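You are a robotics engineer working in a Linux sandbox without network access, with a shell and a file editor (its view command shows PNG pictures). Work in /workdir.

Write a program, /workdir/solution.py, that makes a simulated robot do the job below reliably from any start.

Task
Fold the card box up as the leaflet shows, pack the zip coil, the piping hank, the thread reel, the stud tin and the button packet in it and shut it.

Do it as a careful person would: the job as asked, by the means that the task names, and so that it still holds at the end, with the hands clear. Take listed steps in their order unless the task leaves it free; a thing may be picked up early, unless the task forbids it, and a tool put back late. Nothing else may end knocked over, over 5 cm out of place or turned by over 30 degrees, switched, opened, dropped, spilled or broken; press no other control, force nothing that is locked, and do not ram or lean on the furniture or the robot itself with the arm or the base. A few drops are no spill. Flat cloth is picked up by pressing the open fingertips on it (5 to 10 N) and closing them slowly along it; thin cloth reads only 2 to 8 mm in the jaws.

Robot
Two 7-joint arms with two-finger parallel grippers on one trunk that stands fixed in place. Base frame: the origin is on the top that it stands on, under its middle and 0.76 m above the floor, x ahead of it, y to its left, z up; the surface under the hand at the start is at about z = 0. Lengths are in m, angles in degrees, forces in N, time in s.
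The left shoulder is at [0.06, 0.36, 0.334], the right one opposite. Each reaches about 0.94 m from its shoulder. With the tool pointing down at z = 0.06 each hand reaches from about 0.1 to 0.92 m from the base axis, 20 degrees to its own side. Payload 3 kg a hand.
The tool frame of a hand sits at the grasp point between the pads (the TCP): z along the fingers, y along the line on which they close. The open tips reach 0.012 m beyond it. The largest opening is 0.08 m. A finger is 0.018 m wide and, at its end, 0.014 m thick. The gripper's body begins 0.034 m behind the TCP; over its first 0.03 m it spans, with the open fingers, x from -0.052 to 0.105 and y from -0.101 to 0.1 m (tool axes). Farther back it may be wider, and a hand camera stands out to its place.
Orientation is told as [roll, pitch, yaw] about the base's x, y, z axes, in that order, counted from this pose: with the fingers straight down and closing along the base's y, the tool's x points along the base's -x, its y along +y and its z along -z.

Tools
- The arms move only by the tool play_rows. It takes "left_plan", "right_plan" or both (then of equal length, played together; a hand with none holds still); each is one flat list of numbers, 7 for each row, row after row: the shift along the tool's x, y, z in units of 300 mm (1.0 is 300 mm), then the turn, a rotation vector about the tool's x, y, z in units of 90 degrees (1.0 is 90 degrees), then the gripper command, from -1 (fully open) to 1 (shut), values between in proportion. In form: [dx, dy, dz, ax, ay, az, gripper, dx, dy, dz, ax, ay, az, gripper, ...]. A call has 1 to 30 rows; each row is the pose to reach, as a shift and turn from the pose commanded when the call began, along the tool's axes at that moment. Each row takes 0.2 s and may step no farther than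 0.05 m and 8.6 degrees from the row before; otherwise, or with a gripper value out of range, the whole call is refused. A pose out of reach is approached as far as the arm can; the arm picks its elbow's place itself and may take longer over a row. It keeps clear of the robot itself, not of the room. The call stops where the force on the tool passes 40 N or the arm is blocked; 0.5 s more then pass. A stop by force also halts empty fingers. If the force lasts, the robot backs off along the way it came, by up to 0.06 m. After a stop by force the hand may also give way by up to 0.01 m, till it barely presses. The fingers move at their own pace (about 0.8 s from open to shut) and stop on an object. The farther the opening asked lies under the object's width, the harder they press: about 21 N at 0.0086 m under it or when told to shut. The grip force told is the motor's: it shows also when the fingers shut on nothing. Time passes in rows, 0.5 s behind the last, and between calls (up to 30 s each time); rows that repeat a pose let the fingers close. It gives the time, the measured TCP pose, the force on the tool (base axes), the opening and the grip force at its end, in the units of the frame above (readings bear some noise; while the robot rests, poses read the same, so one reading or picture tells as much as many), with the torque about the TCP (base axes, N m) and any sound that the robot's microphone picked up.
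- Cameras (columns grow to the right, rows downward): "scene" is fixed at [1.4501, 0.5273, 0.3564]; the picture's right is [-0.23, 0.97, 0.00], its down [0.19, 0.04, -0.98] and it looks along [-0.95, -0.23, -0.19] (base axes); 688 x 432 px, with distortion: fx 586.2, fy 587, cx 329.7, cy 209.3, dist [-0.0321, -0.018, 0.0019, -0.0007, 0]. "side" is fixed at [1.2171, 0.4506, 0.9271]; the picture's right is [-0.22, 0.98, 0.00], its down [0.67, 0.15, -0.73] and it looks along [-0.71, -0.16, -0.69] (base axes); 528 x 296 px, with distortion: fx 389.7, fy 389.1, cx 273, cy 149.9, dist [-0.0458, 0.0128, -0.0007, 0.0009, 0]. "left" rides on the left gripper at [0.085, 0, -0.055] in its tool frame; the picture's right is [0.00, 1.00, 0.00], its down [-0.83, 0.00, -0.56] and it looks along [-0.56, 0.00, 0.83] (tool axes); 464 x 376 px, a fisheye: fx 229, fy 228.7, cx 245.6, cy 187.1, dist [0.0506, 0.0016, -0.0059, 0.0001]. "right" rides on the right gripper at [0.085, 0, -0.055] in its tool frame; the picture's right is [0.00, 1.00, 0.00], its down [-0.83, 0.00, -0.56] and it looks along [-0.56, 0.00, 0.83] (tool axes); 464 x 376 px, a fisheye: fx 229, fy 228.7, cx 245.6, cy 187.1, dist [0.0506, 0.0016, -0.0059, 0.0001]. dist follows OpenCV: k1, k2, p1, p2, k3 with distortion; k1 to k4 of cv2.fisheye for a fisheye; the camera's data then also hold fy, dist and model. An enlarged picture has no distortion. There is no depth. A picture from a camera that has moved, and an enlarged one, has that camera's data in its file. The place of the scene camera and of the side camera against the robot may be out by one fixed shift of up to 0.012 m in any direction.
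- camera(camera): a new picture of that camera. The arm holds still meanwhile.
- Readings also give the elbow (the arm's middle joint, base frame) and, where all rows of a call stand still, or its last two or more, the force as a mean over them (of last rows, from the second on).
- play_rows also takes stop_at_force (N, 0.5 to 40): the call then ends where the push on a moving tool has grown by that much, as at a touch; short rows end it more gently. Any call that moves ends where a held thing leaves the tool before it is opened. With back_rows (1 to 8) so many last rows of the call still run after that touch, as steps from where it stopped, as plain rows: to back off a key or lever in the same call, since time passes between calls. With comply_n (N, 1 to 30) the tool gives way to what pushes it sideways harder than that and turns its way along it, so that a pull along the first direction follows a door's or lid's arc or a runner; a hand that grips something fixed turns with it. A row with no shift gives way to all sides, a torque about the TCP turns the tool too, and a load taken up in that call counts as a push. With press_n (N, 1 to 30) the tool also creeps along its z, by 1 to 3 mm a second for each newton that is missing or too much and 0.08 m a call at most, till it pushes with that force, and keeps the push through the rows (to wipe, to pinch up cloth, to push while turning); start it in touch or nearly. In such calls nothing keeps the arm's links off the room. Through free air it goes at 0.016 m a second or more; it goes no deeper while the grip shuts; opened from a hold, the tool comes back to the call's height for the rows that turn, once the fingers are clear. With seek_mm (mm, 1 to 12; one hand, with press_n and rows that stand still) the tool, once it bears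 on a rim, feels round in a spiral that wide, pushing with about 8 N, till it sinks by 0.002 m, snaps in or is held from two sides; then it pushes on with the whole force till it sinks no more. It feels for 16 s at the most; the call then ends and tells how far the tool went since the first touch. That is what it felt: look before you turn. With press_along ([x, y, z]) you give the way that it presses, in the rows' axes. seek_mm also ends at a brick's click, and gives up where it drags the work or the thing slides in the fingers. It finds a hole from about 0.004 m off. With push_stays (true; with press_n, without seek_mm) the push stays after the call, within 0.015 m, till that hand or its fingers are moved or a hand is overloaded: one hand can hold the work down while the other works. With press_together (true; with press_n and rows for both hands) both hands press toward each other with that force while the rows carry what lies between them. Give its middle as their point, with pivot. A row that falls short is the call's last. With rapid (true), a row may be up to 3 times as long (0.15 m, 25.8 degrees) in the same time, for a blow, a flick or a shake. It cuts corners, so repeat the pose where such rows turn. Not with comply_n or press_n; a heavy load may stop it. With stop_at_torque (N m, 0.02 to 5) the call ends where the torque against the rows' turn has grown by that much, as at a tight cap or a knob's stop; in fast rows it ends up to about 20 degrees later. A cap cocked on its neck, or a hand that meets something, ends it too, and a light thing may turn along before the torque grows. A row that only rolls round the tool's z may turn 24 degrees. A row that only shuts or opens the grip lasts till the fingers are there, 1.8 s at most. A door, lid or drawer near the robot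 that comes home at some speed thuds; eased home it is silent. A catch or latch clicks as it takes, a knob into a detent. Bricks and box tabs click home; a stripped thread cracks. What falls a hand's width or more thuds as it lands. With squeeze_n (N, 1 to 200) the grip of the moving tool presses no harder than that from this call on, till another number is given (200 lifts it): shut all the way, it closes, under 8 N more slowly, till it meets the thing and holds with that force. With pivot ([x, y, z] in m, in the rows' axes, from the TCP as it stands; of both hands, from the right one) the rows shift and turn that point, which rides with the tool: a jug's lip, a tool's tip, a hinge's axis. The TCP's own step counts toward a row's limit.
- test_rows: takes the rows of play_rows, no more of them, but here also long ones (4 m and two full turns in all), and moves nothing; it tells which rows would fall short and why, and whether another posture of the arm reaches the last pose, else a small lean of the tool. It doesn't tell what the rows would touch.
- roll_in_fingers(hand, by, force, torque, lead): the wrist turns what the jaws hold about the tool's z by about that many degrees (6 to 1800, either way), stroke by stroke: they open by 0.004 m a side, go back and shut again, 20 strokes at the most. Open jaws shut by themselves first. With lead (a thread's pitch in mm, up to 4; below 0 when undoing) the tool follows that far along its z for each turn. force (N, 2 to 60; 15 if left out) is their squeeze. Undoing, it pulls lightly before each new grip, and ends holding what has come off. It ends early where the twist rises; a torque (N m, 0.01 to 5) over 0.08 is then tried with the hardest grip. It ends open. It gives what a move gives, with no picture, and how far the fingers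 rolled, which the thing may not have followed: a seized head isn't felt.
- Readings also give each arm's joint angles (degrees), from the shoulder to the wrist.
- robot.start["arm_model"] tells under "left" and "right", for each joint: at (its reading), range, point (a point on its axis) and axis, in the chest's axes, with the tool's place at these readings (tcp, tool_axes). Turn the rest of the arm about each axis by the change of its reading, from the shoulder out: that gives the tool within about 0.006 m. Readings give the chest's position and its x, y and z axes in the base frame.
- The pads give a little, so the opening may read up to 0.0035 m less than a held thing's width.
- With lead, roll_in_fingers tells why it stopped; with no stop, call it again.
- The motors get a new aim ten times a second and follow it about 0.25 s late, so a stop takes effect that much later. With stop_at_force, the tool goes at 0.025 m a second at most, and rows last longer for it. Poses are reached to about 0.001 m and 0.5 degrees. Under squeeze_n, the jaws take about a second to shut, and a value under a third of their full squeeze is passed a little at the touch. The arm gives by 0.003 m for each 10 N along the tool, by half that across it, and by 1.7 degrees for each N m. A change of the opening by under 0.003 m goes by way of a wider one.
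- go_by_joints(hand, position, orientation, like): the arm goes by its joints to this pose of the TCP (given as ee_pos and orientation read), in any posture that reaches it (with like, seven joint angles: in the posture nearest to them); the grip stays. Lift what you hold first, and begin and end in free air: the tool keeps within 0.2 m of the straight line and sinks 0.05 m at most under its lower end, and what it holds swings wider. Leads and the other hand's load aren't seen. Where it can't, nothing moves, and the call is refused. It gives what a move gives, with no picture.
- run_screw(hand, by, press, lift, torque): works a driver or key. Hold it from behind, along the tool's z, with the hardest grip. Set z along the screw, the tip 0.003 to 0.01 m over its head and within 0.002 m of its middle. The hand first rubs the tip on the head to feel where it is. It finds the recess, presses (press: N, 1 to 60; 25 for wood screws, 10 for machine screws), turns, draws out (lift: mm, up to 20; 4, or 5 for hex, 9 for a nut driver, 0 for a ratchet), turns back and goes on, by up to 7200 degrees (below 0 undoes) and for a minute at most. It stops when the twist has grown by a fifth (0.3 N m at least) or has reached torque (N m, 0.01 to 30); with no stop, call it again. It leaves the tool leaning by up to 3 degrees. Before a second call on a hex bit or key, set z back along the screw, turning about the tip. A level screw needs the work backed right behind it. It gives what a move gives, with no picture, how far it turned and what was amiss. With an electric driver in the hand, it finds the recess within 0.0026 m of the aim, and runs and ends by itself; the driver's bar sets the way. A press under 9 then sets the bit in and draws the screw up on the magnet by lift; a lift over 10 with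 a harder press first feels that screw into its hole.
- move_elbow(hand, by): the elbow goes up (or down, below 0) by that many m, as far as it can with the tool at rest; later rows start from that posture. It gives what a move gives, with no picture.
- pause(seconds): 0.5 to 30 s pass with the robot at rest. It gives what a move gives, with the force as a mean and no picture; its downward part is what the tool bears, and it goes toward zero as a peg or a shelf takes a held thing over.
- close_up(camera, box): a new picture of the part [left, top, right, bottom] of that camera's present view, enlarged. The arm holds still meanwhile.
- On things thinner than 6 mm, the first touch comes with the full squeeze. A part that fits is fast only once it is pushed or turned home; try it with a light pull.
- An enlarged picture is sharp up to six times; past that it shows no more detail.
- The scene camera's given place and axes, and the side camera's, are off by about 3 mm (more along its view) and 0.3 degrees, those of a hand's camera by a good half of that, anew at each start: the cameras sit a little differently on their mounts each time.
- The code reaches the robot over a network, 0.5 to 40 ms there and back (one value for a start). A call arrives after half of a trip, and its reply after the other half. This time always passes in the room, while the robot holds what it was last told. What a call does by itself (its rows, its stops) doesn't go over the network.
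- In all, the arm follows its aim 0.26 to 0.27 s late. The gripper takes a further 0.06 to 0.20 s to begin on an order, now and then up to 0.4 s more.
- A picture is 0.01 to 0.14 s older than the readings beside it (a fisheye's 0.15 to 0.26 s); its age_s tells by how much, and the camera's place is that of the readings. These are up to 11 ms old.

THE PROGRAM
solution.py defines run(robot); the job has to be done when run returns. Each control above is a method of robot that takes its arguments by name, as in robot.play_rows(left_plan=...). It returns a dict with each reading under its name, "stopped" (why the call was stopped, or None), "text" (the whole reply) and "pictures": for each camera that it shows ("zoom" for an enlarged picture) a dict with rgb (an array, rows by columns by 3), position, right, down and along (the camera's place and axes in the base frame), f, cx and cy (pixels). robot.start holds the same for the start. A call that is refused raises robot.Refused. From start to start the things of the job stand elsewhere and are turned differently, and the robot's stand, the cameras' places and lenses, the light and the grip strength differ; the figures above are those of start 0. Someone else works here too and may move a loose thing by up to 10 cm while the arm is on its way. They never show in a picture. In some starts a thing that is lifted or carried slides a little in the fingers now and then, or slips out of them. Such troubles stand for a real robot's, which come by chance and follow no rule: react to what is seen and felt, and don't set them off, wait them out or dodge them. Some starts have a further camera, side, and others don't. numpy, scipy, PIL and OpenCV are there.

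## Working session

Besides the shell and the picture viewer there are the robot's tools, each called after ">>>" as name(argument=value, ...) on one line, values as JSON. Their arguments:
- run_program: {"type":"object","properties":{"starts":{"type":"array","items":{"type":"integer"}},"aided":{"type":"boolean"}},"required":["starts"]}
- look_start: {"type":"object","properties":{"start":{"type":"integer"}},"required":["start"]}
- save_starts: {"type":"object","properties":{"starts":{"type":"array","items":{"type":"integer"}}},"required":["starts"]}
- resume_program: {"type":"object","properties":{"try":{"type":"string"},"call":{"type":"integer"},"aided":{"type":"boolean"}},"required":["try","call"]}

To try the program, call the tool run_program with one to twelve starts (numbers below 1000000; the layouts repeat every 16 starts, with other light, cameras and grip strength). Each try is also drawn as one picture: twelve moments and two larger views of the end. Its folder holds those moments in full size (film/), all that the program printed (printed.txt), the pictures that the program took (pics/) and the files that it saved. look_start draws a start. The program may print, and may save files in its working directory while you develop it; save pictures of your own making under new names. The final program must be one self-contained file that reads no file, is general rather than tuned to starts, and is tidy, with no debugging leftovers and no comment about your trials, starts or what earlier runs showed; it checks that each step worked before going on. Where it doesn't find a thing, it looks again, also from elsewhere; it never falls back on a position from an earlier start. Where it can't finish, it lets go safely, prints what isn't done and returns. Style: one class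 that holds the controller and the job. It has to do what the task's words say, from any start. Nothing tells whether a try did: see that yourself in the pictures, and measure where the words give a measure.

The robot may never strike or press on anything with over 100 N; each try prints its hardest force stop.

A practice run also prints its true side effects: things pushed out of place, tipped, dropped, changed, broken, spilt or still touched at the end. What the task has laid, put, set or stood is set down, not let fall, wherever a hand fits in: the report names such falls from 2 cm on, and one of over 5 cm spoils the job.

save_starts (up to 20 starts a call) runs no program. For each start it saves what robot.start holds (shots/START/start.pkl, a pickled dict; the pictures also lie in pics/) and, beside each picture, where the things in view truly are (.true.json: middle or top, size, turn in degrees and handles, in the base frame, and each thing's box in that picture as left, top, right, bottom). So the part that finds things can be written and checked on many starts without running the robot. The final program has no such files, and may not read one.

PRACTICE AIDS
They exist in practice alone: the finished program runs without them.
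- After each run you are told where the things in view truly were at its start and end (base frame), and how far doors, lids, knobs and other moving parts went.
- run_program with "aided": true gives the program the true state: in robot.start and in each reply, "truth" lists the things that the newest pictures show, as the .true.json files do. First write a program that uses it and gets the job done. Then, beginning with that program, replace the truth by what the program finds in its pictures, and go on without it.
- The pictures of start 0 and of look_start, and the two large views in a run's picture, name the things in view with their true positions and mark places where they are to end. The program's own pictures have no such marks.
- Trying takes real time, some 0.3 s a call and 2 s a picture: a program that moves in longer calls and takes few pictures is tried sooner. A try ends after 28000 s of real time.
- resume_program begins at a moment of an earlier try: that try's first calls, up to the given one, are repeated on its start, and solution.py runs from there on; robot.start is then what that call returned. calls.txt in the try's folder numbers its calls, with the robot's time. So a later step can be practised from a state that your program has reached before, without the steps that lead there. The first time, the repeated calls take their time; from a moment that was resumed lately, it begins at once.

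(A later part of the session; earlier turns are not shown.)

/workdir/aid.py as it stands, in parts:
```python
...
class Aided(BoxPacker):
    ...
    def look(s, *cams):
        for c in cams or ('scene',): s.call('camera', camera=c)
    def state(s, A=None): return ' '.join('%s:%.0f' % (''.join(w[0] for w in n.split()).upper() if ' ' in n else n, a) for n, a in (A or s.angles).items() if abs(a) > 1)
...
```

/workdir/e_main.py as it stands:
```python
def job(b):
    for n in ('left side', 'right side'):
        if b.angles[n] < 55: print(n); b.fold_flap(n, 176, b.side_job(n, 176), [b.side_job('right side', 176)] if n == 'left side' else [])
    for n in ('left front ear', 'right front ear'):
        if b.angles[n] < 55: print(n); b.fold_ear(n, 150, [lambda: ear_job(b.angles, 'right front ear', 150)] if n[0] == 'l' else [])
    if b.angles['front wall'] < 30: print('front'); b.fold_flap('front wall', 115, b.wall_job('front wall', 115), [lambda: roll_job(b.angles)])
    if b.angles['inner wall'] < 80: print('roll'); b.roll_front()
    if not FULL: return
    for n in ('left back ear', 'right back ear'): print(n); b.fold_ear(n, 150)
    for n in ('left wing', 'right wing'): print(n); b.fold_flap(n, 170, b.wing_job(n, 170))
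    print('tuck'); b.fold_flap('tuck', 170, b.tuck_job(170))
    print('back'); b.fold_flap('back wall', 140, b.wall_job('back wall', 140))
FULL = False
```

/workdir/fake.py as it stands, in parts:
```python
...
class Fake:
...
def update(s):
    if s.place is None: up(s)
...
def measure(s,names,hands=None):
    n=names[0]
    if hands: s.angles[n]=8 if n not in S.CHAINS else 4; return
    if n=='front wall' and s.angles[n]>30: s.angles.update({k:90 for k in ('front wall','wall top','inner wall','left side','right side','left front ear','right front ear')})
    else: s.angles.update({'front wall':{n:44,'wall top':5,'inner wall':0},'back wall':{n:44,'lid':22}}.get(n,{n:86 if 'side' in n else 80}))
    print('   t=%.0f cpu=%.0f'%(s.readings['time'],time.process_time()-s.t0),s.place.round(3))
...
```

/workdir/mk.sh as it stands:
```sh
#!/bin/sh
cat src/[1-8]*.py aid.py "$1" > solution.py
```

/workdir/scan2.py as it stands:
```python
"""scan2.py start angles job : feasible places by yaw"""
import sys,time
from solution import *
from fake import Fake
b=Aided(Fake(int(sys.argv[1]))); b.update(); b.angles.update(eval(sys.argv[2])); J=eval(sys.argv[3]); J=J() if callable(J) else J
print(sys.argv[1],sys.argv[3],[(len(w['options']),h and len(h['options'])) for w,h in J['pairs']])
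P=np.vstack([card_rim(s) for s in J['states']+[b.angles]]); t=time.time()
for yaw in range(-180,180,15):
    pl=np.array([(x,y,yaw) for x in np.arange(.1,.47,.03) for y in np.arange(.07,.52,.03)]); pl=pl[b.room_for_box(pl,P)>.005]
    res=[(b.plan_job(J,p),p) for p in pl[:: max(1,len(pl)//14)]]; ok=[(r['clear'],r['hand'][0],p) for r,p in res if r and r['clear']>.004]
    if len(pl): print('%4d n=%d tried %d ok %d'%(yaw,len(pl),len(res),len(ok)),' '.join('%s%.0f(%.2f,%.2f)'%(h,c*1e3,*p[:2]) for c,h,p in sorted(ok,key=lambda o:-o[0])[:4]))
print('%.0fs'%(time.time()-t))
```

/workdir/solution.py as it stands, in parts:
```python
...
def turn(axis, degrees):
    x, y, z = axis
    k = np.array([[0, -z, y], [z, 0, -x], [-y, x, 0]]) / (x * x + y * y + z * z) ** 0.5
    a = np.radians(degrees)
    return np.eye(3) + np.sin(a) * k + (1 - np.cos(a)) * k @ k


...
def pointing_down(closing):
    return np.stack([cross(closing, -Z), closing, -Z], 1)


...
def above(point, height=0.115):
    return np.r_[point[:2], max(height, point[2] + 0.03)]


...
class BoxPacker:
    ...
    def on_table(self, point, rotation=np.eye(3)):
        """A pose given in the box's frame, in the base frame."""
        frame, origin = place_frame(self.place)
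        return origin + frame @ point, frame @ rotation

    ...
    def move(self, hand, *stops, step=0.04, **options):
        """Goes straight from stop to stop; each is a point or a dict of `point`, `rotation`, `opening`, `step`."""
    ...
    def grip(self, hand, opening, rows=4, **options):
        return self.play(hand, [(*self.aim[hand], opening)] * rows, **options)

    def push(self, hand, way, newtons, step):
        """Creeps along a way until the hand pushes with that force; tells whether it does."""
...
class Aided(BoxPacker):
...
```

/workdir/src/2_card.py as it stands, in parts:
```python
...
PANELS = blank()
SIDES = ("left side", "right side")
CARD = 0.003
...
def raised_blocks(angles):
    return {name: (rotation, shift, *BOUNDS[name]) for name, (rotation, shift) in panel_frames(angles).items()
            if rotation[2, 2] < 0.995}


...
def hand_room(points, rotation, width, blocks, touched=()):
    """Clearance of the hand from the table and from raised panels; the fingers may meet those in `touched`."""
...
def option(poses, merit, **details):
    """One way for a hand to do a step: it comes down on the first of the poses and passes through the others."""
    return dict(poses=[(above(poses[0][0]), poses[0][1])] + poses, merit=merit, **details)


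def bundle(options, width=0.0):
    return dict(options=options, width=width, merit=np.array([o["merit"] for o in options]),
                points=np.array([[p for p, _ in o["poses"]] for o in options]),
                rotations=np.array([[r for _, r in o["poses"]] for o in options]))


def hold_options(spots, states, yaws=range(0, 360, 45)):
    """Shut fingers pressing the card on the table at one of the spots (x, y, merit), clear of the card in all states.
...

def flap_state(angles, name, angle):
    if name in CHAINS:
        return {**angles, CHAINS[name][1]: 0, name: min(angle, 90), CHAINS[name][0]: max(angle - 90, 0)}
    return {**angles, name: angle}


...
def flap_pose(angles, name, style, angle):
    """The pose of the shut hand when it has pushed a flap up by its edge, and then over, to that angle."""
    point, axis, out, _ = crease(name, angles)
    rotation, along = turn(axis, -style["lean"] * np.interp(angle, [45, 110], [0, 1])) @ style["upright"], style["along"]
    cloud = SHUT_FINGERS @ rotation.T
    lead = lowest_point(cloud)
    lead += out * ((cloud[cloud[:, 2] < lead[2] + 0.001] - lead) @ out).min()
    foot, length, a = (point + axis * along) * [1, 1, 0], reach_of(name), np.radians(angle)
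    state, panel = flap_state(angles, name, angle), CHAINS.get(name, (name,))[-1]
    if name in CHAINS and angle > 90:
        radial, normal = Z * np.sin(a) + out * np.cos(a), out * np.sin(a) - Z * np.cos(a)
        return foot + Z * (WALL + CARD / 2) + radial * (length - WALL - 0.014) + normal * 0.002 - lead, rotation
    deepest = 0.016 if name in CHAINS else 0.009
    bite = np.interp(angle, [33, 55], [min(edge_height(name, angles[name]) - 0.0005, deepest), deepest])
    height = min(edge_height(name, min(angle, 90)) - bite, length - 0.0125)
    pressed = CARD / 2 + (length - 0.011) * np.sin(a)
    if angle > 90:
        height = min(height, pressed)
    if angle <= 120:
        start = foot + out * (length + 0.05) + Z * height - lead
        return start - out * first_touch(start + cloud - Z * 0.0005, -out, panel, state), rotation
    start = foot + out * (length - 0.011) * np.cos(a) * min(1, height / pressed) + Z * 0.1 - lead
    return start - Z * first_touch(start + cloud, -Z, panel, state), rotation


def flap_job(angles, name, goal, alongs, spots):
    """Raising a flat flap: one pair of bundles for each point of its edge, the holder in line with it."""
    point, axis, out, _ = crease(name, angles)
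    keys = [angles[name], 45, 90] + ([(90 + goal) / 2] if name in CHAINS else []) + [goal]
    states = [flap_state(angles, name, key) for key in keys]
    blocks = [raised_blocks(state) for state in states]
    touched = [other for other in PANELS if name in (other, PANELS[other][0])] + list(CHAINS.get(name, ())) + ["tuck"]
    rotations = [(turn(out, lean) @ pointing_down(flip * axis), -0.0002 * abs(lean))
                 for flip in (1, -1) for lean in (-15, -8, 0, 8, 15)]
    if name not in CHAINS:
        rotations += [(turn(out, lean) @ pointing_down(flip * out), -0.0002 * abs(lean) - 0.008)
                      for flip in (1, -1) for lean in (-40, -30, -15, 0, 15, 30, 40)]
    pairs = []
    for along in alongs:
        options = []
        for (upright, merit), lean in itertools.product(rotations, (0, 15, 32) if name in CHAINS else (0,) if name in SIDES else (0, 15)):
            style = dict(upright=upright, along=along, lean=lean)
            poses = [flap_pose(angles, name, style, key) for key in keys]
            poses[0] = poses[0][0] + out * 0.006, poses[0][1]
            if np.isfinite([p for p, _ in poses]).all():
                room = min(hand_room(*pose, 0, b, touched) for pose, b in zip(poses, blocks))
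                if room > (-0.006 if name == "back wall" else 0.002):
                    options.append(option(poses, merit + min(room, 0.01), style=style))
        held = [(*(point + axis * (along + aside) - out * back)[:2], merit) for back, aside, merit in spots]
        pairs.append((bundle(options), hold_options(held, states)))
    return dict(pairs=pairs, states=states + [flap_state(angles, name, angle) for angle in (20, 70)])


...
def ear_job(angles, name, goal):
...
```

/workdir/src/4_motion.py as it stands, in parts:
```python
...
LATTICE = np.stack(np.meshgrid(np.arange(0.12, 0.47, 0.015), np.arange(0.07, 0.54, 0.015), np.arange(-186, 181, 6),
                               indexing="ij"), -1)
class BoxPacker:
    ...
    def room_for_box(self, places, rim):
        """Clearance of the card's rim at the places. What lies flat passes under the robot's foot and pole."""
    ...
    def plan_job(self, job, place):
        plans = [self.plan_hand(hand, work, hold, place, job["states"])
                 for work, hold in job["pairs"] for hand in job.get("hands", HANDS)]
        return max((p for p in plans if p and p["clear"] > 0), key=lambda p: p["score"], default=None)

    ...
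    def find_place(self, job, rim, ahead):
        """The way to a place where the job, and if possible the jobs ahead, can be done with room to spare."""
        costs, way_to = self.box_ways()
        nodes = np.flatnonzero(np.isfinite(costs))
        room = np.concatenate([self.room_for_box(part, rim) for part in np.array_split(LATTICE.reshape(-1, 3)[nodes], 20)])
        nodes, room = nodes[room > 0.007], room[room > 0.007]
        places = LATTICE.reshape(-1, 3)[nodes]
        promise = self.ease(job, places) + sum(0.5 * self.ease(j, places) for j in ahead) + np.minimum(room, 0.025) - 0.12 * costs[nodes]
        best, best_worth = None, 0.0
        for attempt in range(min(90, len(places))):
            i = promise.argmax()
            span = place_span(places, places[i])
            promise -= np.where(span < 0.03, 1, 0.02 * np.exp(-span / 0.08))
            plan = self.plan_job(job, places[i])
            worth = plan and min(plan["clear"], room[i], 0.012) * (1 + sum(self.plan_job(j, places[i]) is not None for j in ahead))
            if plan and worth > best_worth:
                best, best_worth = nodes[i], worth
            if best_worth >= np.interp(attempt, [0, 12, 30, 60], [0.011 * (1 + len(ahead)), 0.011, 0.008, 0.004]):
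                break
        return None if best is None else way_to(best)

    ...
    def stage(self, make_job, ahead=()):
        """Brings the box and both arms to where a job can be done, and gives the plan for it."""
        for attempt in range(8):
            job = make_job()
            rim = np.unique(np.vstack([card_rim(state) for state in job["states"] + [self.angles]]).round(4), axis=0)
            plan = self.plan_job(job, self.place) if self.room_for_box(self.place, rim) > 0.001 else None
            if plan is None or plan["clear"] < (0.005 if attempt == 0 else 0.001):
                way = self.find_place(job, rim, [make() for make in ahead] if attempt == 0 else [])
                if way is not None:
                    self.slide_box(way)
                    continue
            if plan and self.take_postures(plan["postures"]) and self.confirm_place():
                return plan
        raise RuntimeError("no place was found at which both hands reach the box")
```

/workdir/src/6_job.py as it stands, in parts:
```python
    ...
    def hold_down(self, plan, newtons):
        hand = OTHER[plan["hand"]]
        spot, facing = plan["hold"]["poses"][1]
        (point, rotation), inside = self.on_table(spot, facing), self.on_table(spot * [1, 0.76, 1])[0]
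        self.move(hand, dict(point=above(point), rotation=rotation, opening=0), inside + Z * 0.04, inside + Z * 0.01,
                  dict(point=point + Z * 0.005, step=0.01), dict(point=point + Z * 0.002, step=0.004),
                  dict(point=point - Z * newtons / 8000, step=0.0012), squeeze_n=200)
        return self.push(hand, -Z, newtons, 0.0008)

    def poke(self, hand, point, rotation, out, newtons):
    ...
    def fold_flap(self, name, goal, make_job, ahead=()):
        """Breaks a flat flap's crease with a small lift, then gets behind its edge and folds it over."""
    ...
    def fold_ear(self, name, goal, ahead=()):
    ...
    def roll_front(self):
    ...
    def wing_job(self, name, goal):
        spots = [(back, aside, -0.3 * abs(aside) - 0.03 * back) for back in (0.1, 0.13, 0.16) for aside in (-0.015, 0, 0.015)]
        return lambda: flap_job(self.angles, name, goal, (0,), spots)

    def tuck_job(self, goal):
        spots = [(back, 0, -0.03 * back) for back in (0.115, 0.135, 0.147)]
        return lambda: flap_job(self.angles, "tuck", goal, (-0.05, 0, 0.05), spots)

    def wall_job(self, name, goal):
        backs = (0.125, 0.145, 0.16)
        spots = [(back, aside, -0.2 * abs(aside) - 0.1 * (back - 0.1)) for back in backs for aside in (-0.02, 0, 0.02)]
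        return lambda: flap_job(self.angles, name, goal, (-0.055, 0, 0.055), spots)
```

```bash
cd /workdir; export OMP_NUM_THREADS=1 OPENBLAS_NUM_THREADS=1; python3 - <<'EOF'
s=open('src/6_job.py').read()
s=s.replace("spots = [(back, 0, -0.03 * back) for back in (0.115, 0.135, 0.147)]","spots = [(back, aside, -0.1 * abs(aside) - 0.03 * back) for back in (0.125, 0.145) for aside in (-0.035, 0, 0.035)]")
open('src/6_job.py','w').write(s)
s=open('src/2_card.py').read()
s=s.replace("    pressed = CARD / 2 + (length - 0.011) * np.sin(a)\n","    lever = length - np.interp(angle, [135, 165], [0.011, 0.011 if name in SIDES else 0.018])\n    pressed = CARD / 2 + lever * np.sin(a)\n")
s=s.replace("start = foot + out * (length - 0.011) * np.cos(a) * min(1, height / pressed)","start = foot + out * lever * np.cos(a) * min(1, height / pressed)")
open('src/2_card.py','w').write(s)
EOF
cat > e.py <<'EOF'
def job(b):
    if isinstance(b.robot.start.get('truth'), list) and 'self' : pass
    b.look('right', 'left'); b.update(); print(b.state())
    for n, v in {'left side':82,'right side':82,'left front ear':78,'right front ear':78,'left back ear':-35,'right back ear':-38, 'front wall':44}.items(): b.angles[n] = b.angles[n] if abs(b.angles[n]) > 20 else v
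    print('roll'); b.roll_front()
    for n in ('left back ear', 'right back ear'): print(n); b.fold_ear(n, 150, [lambda: ear_job(b.angles, 'right back ear', 150)] if n[0] == 'l' else [])
    print('tuck'); b.fold_flap('tuck', 180, b.tuck_job(180))
    for n in ('left wing', 'right wing'): print(n); b.fold_flap(n, 180, b.wing_job(n, 180), [b.wing_job('right wing', 180)] if n[0] == 'l' else [])
    print('back'); b.fold_flap('back wall', 125, b.wall_job('back wall', 125))
EOF
./mk.sh e.py; sed -i 's/^    n=names\[0\]/    n=names[0]\n    if s.angles["front wall"]==44 and n=="front wall": s.angles[n]=45/' fake.py; time python3 fake.py 4 2>&1 | grep -v "crack\|pinch\|   w " | cut -c1-150 | tail -50
```

```text
   at [ 0.279  0.179 22.   ]


roll
  slide [ 0.279  0.179 22.   ] -> [ 0.345  0.415 66.   ] room 0.011 cpu=5
   at [ 0.345  0.415 66.   ]
  left works, clear 0.018 [  0.   0. -90.] hold [-0.111 -0.     0.018] [  0. -20.   0.]
   t=51 cpu=6 [ 0.345  0.415 66.   ]
left back ear
  left works, clear 0.008 [ 4. 11. 36.] hold [-0.218 -0.004  0.018] [  0. -20. -60.]
FAKE out of reach left [0.00370135] [[  48.  -16.  -64. -165.  -24.  143.   23.]]
   t=86 cpu=7 [ 0.345  0.415 66.   ]
right back ear
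  slide [ 0.345  0.415 66.   ] -> [  0.375   0.1   -48.   ] room 0.009 cpu=10
   at [  0.375   0.1   -48.   ]
  left works, clear 0.009 [ -4.  11. -39.] hold [-0.22  -0.07   0.015] [  0.   0. 180.]
   t=141 cpu=11 [  0.375   0.1   -48.   ]
tuck
  slide [  0.375   0.1   -48.   ] -> [  0.345   0.25  -90.   ] room 0.009 cpu=16
   at [  0.345   0.25  -90.   ]
  left works, clear 0.016 [0. 0. 0.] hold [-0.163  0.015  0.018] [  0. -20. 180.]
   t=203 cpu=24 [  0.345   0.25  -90.   ]
left wing
  slide [  0.345   0.25  -90.   ] -> [ 1.65e-01  1.60e-01 -1.74e+02] room 0.012 cpu=30
   at [ 1.65e-01  1.60e-01 -1.74e+02]
  left works, clear 0.013 [ 0.  0. 90.] hold [-0.241  0.061  0.018] [   0.  -20. -135.]
   t=253 cpu=31 [ 1.65e-01  1.60e-01 -1.74e+02]
right wing
Traceback (most recent call last):
  File "/workdir/fake.py", line 43, in <module>
    S.FULL=len(sys.argv)>2; S.run(Fake(int(sys.argv[1])))
                            ~~~~~^^^^^^^^^^^^^^^^^^^^^^^^
  File "/workdir/solution.py", line 1088, in run
    try: b.locate_box(); print(b.state()); job(b)
                                           ~~~^^^
  File "/workdir/solution.py", line 1097, in job
    for n in ('left wing', 'right wing'): print(n); b.fold_flap(n, 180, b.wing_job(n, 180), [b.wing_job('right wing', 180)] if n[0] == 'l' else [])
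                                                    ~~~~~~~~~~~^^^^^^^^^^^^^^^^^^^^^^^^^^^^^^^^^^^^^^^^^^^^^^^^^^^^^^^^^^^^^^^^^^^^^^^^^^^^^^^^^^^^
  File "/workdir/solution.py", line 957, in fold_flap
    plan = self.stage(make_job, ahead)
  File "/workdir/solution.py", line 1083, in stage
    p = super().stage(*a); ori = lambda R: Rotation.from_matrix(R@DOWN).as_euler('xyz', degrees=True).round()
  File "/workdir/solution.py", line 919, in stage
    raise RuntimeError("no place was found at which both hands reach the box")
RuntimeError: no place was found at which both hands reach the box
real	1m47.134s
user	1m39.447s
sys	0m7.627s
```

```bash
cd /workdir; export OMP_NUM_THREADS=1 OPENBLAS_NUM_THREADS=1; python3 - <<'EOF'
s=open('src/4_motion.py').read()
s=s.replace('''        nodes = np.flatnonzero(np.isfinite(costs))
''','''        nodes = np.flatnonzero(np.isfinite(costs) & (LATTICE[..., 2].ravel() > job.get("least_yaw", -999)))
''')
s=s.replace('''            plan = self.plan_job(job, self.place) if self.room_for_box(self.place, rim) > 0.001 else None
''','''            fits = self.room_for_box(self.place, rim) > 0.001 and self.place[2] > job.get("least_yaw", -999) - 10
            plan = self.plan_job(job, self.place) if fits else None
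''')
open('src/4_motion.py','w').write(s)
s=open('src/6_job.py').read()
s=s.replace('return lambda: flap_job(self.angles, "tuck", goal, (-0.05, 0, 0.05), spots)','return lambda: dict(flap_job(self.angles, "tuck", goal, (-0.05, 0, 0.05), spots), least_yaw=50)')
s=s.replace('return lambda: flap_job(self.angles, name, goal, (0,), spots)','return lambda: dict(flap_job(self.angles, name, goal, (0,), spots), least_yaw=50)')
open('src/6_job.py','w').write(s)
EOF
sed -i '/isinstance(b.robot/d' e.py; ./mk.sh e.py; time python3 fake.py 4 2>&1 | grep -v "crack\|pinch\|   w " | cut -c1-150 | tail -22
```

```text
FAKE out of reach left [0.02148945] [[  -1.  -10.   23. -171.   12.  161.   88.]]
   at [  0.27   0.4  102.  ]
  left works, clear 0.007 [ 8.  0. 90.] hold [-0.238  0.064  0.018] [ 0. 35. 45.]
   t=263 cpu=29 [  0.27   0.4  102.  ]
right wing
Traceback (most recent call last):
  File "/workdir/fake.py", line 43, in <module>
    S.FULL=len(sys.argv)>2; S.run(Fake(int(sys.argv[1])))
                            ~~~~~^^^^^^^^^^^^^^^^^^^^^^^^
  File "/workdir/solution.py", line 1089, in run
    try: b.locate_box(); print(b.state()); job(b)
                                           ~~~^^^
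  File "/workdir/solution.py", line 1097, in job
    for n in ('left wing', 'right wing'): print(n); b.fold_flap(n, 180, b.wing_job(n, 180), [b.wing_job('right wing', 180)] if n[0] == 'l' else [])
                                                    ~~~~~~~~~~~^^^^^^^^^^^^^^^^^^^^^^^^^^^^^^^^^^^^^^^^^^^^^^^^^^^^^^^^^^^^^^^^^^^^^^^^^^^^^^^^^^^^
  File "/workdir/solution.py", line 958, in fold_flap
    plan = self.stage(make_job, ahead)
  File "/workdir/solution.py", line 1084, in stage
    p = super().stage(*a); ori = lambda R: Rotation.from_matrix(R@DOWN).as_euler('xyz', degrees=True).round()
  File "/workdir/solution.py", line 920, in stage
    raise RuntimeError("no place was found at which both hands reach the box")
RuntimeError: no place was found at which both hands reach the box
real	1m23.809s
user	1m17.406s
sys	0m6.354s
```

```bash
cd /workdir; export OMP_NUM_THREADS=1 OPENBLAS_NUM_THREADS=1; python3 - <<'EOF'
s=open('e.py').read().split('\n')
i=[k for k,l in enumerate(s) if "print('tuck')" in l][0]
s[i],s[i+1]=s[i+1],s[i]
open('e.py','w').write('\n'.join(s))
EOF
./mk.sh e.py; time python3 fake.py 4 2>&1 | grep -v "crack\|pinch\|   w " | cut -c1-150 | tail -28
```

```text
  slide [ 0.345  0.34  84.   ] -> [ 0.345  0.43  78.   ] room 0.014 cpu=30
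   at [ 0.345  0.43  78.   ]
  left works, clear 0.005 [ 0. 40. 90.] hold [-0.159  0.015  0.018] [  0.  35. -90.]
   t=297 cpu=33 [ 0.345  0.43  78.   ]
back
Traceback (most recent call last):
  File "/workdir/fake.py", line 43, in <module>
    S.FULL=len(sys.argv)>2; S.run(Fake(int(sys.argv[1])))
                            ~~~~~^^^^^^^^^^^^^^^^^^^^^^^^
  File "/workdir/solution.py", line 1089, in run
    try: b.locate_box(); print(b.state()); job(b)
                                           ~~~^^^
  File "/workdir/solution.py", line 1098, in job
    print('back'); b.fold_flap('back wall', 125, b.wall_job('back wall', 125))
                   ~~~~~~~~~~~^^^^^^^^^^^^^^^^^^^^^^^^^^^^^^^^^^^^^^^^^^^^^^^^
  File "/workdir/solution.py", line 958, in fold_flap
    plan = self.stage(make_job, ahead)
  File "/workdir/solution.py", line 1084, in stage
    p = super().stage(*a); ori = lambda R: Rotation.from_matrix(R@DOWN).as_euler('xyz', degrees=True).round()
  File "/workdir/solution.py", line 914, in stage
    way = self.find_place(job, rim, [make() for make in ahead] if attempt == 0 else [])
  File "/workdir/solution.py", line 850, in find_place
    promise = self.ease(job, places) + sum(0.5 * self.ease(j, places) for j in ahead) + np.minimum(room, 0.025) - 0.12 * costs[nodes]
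              ~~~~~~~~~^^^^^^^^^^^^^
  File "/workdir/solution.py", line 833, in ease
    spots = [b["points"][:, 1:, :2].mean(0) for b in (work, hold or work)]
             ~~~~~~~~~~~^^^^^^^^^^^
IndexError: too many indices for array: array is 1-dimensional, but 3 were indexed
real	0m38.653s
user	0m34.296s
sys	0m4.296s
```

```bash
cd /workdir; export OMP_NUM_THREADS=1 OPENBLAS_NUM_THREADS=1; python3 - <<'EOF'
s=open('src/2_card.py').read()
s=s.replace('''def flap_state(''','''def clamp_options(states, along):
    """Jaws that pinch a side wall near the front and lean out of the way of the lid; better on the side of `along`."""
    options, blocks = [], [raised_blocks(state) for state in states]
    for (side, s), flip, lean, x in itertools.product(zip(SIDES, (-1, 1)), (1, -1), (30, 42, 54), (0.03, 0.045)):
        pose = np.array([x, s * 0.1015, 0.043]), turn(Y, lean) @ pointing_down(flip * Y)
        room = min(hand_room(*pose, 0.01, b, (side,)) for b in blocks)
        if room > 0.003:
            options.append(option([pose], min(room, 0.012) - 0.05 * abs(along - s * 0.1), pinch=True))
    return bundle(options, 0.03)


def flap_state(''')
s=s.replace("        pairs.append((bundle(options), hold_options(held, states)))","        hold = clamp_options(states, axis[1] * along) if name == \"back wall\" else hold_options(held, states)\n        pairs.append((bundle(options), hold))")
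open('src/2_card.py','w').write(s)
s=open('src/6_job.py').read()
s=s.replace('''        spot, facing = plan["hold"]["poses"][1]
''','''        spot, facing = plan["hold"]["poses"][1]
        if plan["hold"].get("pinch"):
            point, rotation = self.on_table(spot, facing)
            self.move(hand, dict(point=above(point), rotation=rotation, opening=0.03), point + Z * 0.003, step=0.02, squeeze_n=200)
            self.grip(hand, 0, 5)
            return self.push(hand, -Z, 16, 0.001)
''')
open('src/6_job.py','w').write(s)
EOF
cat > t.py <<'EOF'
from solution import *
from fake import Fake
b=Aided(Fake(4)); b.update(); b.angles.update({k:90 for k in PANELS if k not in('floor','back wall','lid')})
for g in (125,135,145):
    J=b.wall_job('back wall',g)(); print(g,[(len(w['options']),h and len(h['options'])) for w,h in J['pairs']])
EOF
./mk.sh e.py; python3 t.py;  python3 scan2.py 4 "{k:90 for k in PANELS if k not in('floor','back wall','lid')}" "b.wall_job('back wall',135)" | grep -v "ok 0"
```

```text
125 [(30, 4), (30, 4), (30, 4)]
135 [(30, 2), (30, 2), (30, 2)]
145 [(30, 0), (30, 0), (30, 0)]
4 b.wall_job('back wall',135) [(30, 2), (30, 2), (30, 2)]
-120 n=19 tried 19 ok 1 l10(0.28,0.25)
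-105 n=31 tried 16 ok 2 l10(0.31,0.31) l9(0.34,0.31)
 -90 n=45 tried 15 ok 2 l11(0.37,0.25) l7(0.34,0.16)
 -75 n=25 tried 25 ok 4 l14(0.40,0.10) l9(0.37,0.10) l9(0.34,0.19) l6(0.37,0.13)
  75 n=19 tried 19 ok 3 r7(0.31,0.34) r5(0.34,0.40) r5(0.34,0.34)
  90 n=26 tried 26 ok 1 r8(0.34,0.37)
 105 n=15 tried 15 ok 1 r16(0.34,0.31)
31s
```

```bash
cd /workdir; ls; wc -l src/*.py aid.py e.py e_main.py
```

```text
aid.py
cam.py
e.py
e_main.py
fail.pkl
fake.py
fake2.py
gj.json
kin.py
last.sh
lay.py
lg.py
lib.py
log.json
mk.sh
mont.py
old
ops.py
pics
plan.py
runs
scan.py
scan2.py
shots
solution.py
src
start0
t.py
w
  222 src/1_arm.py
  276 src/2_card.py
  435 src/4_motion.py
  126 src/6_job.py
    2 src/9_run.py
   48 aid.py
    8 e.py
   13 e_main.py
 1130 total
```

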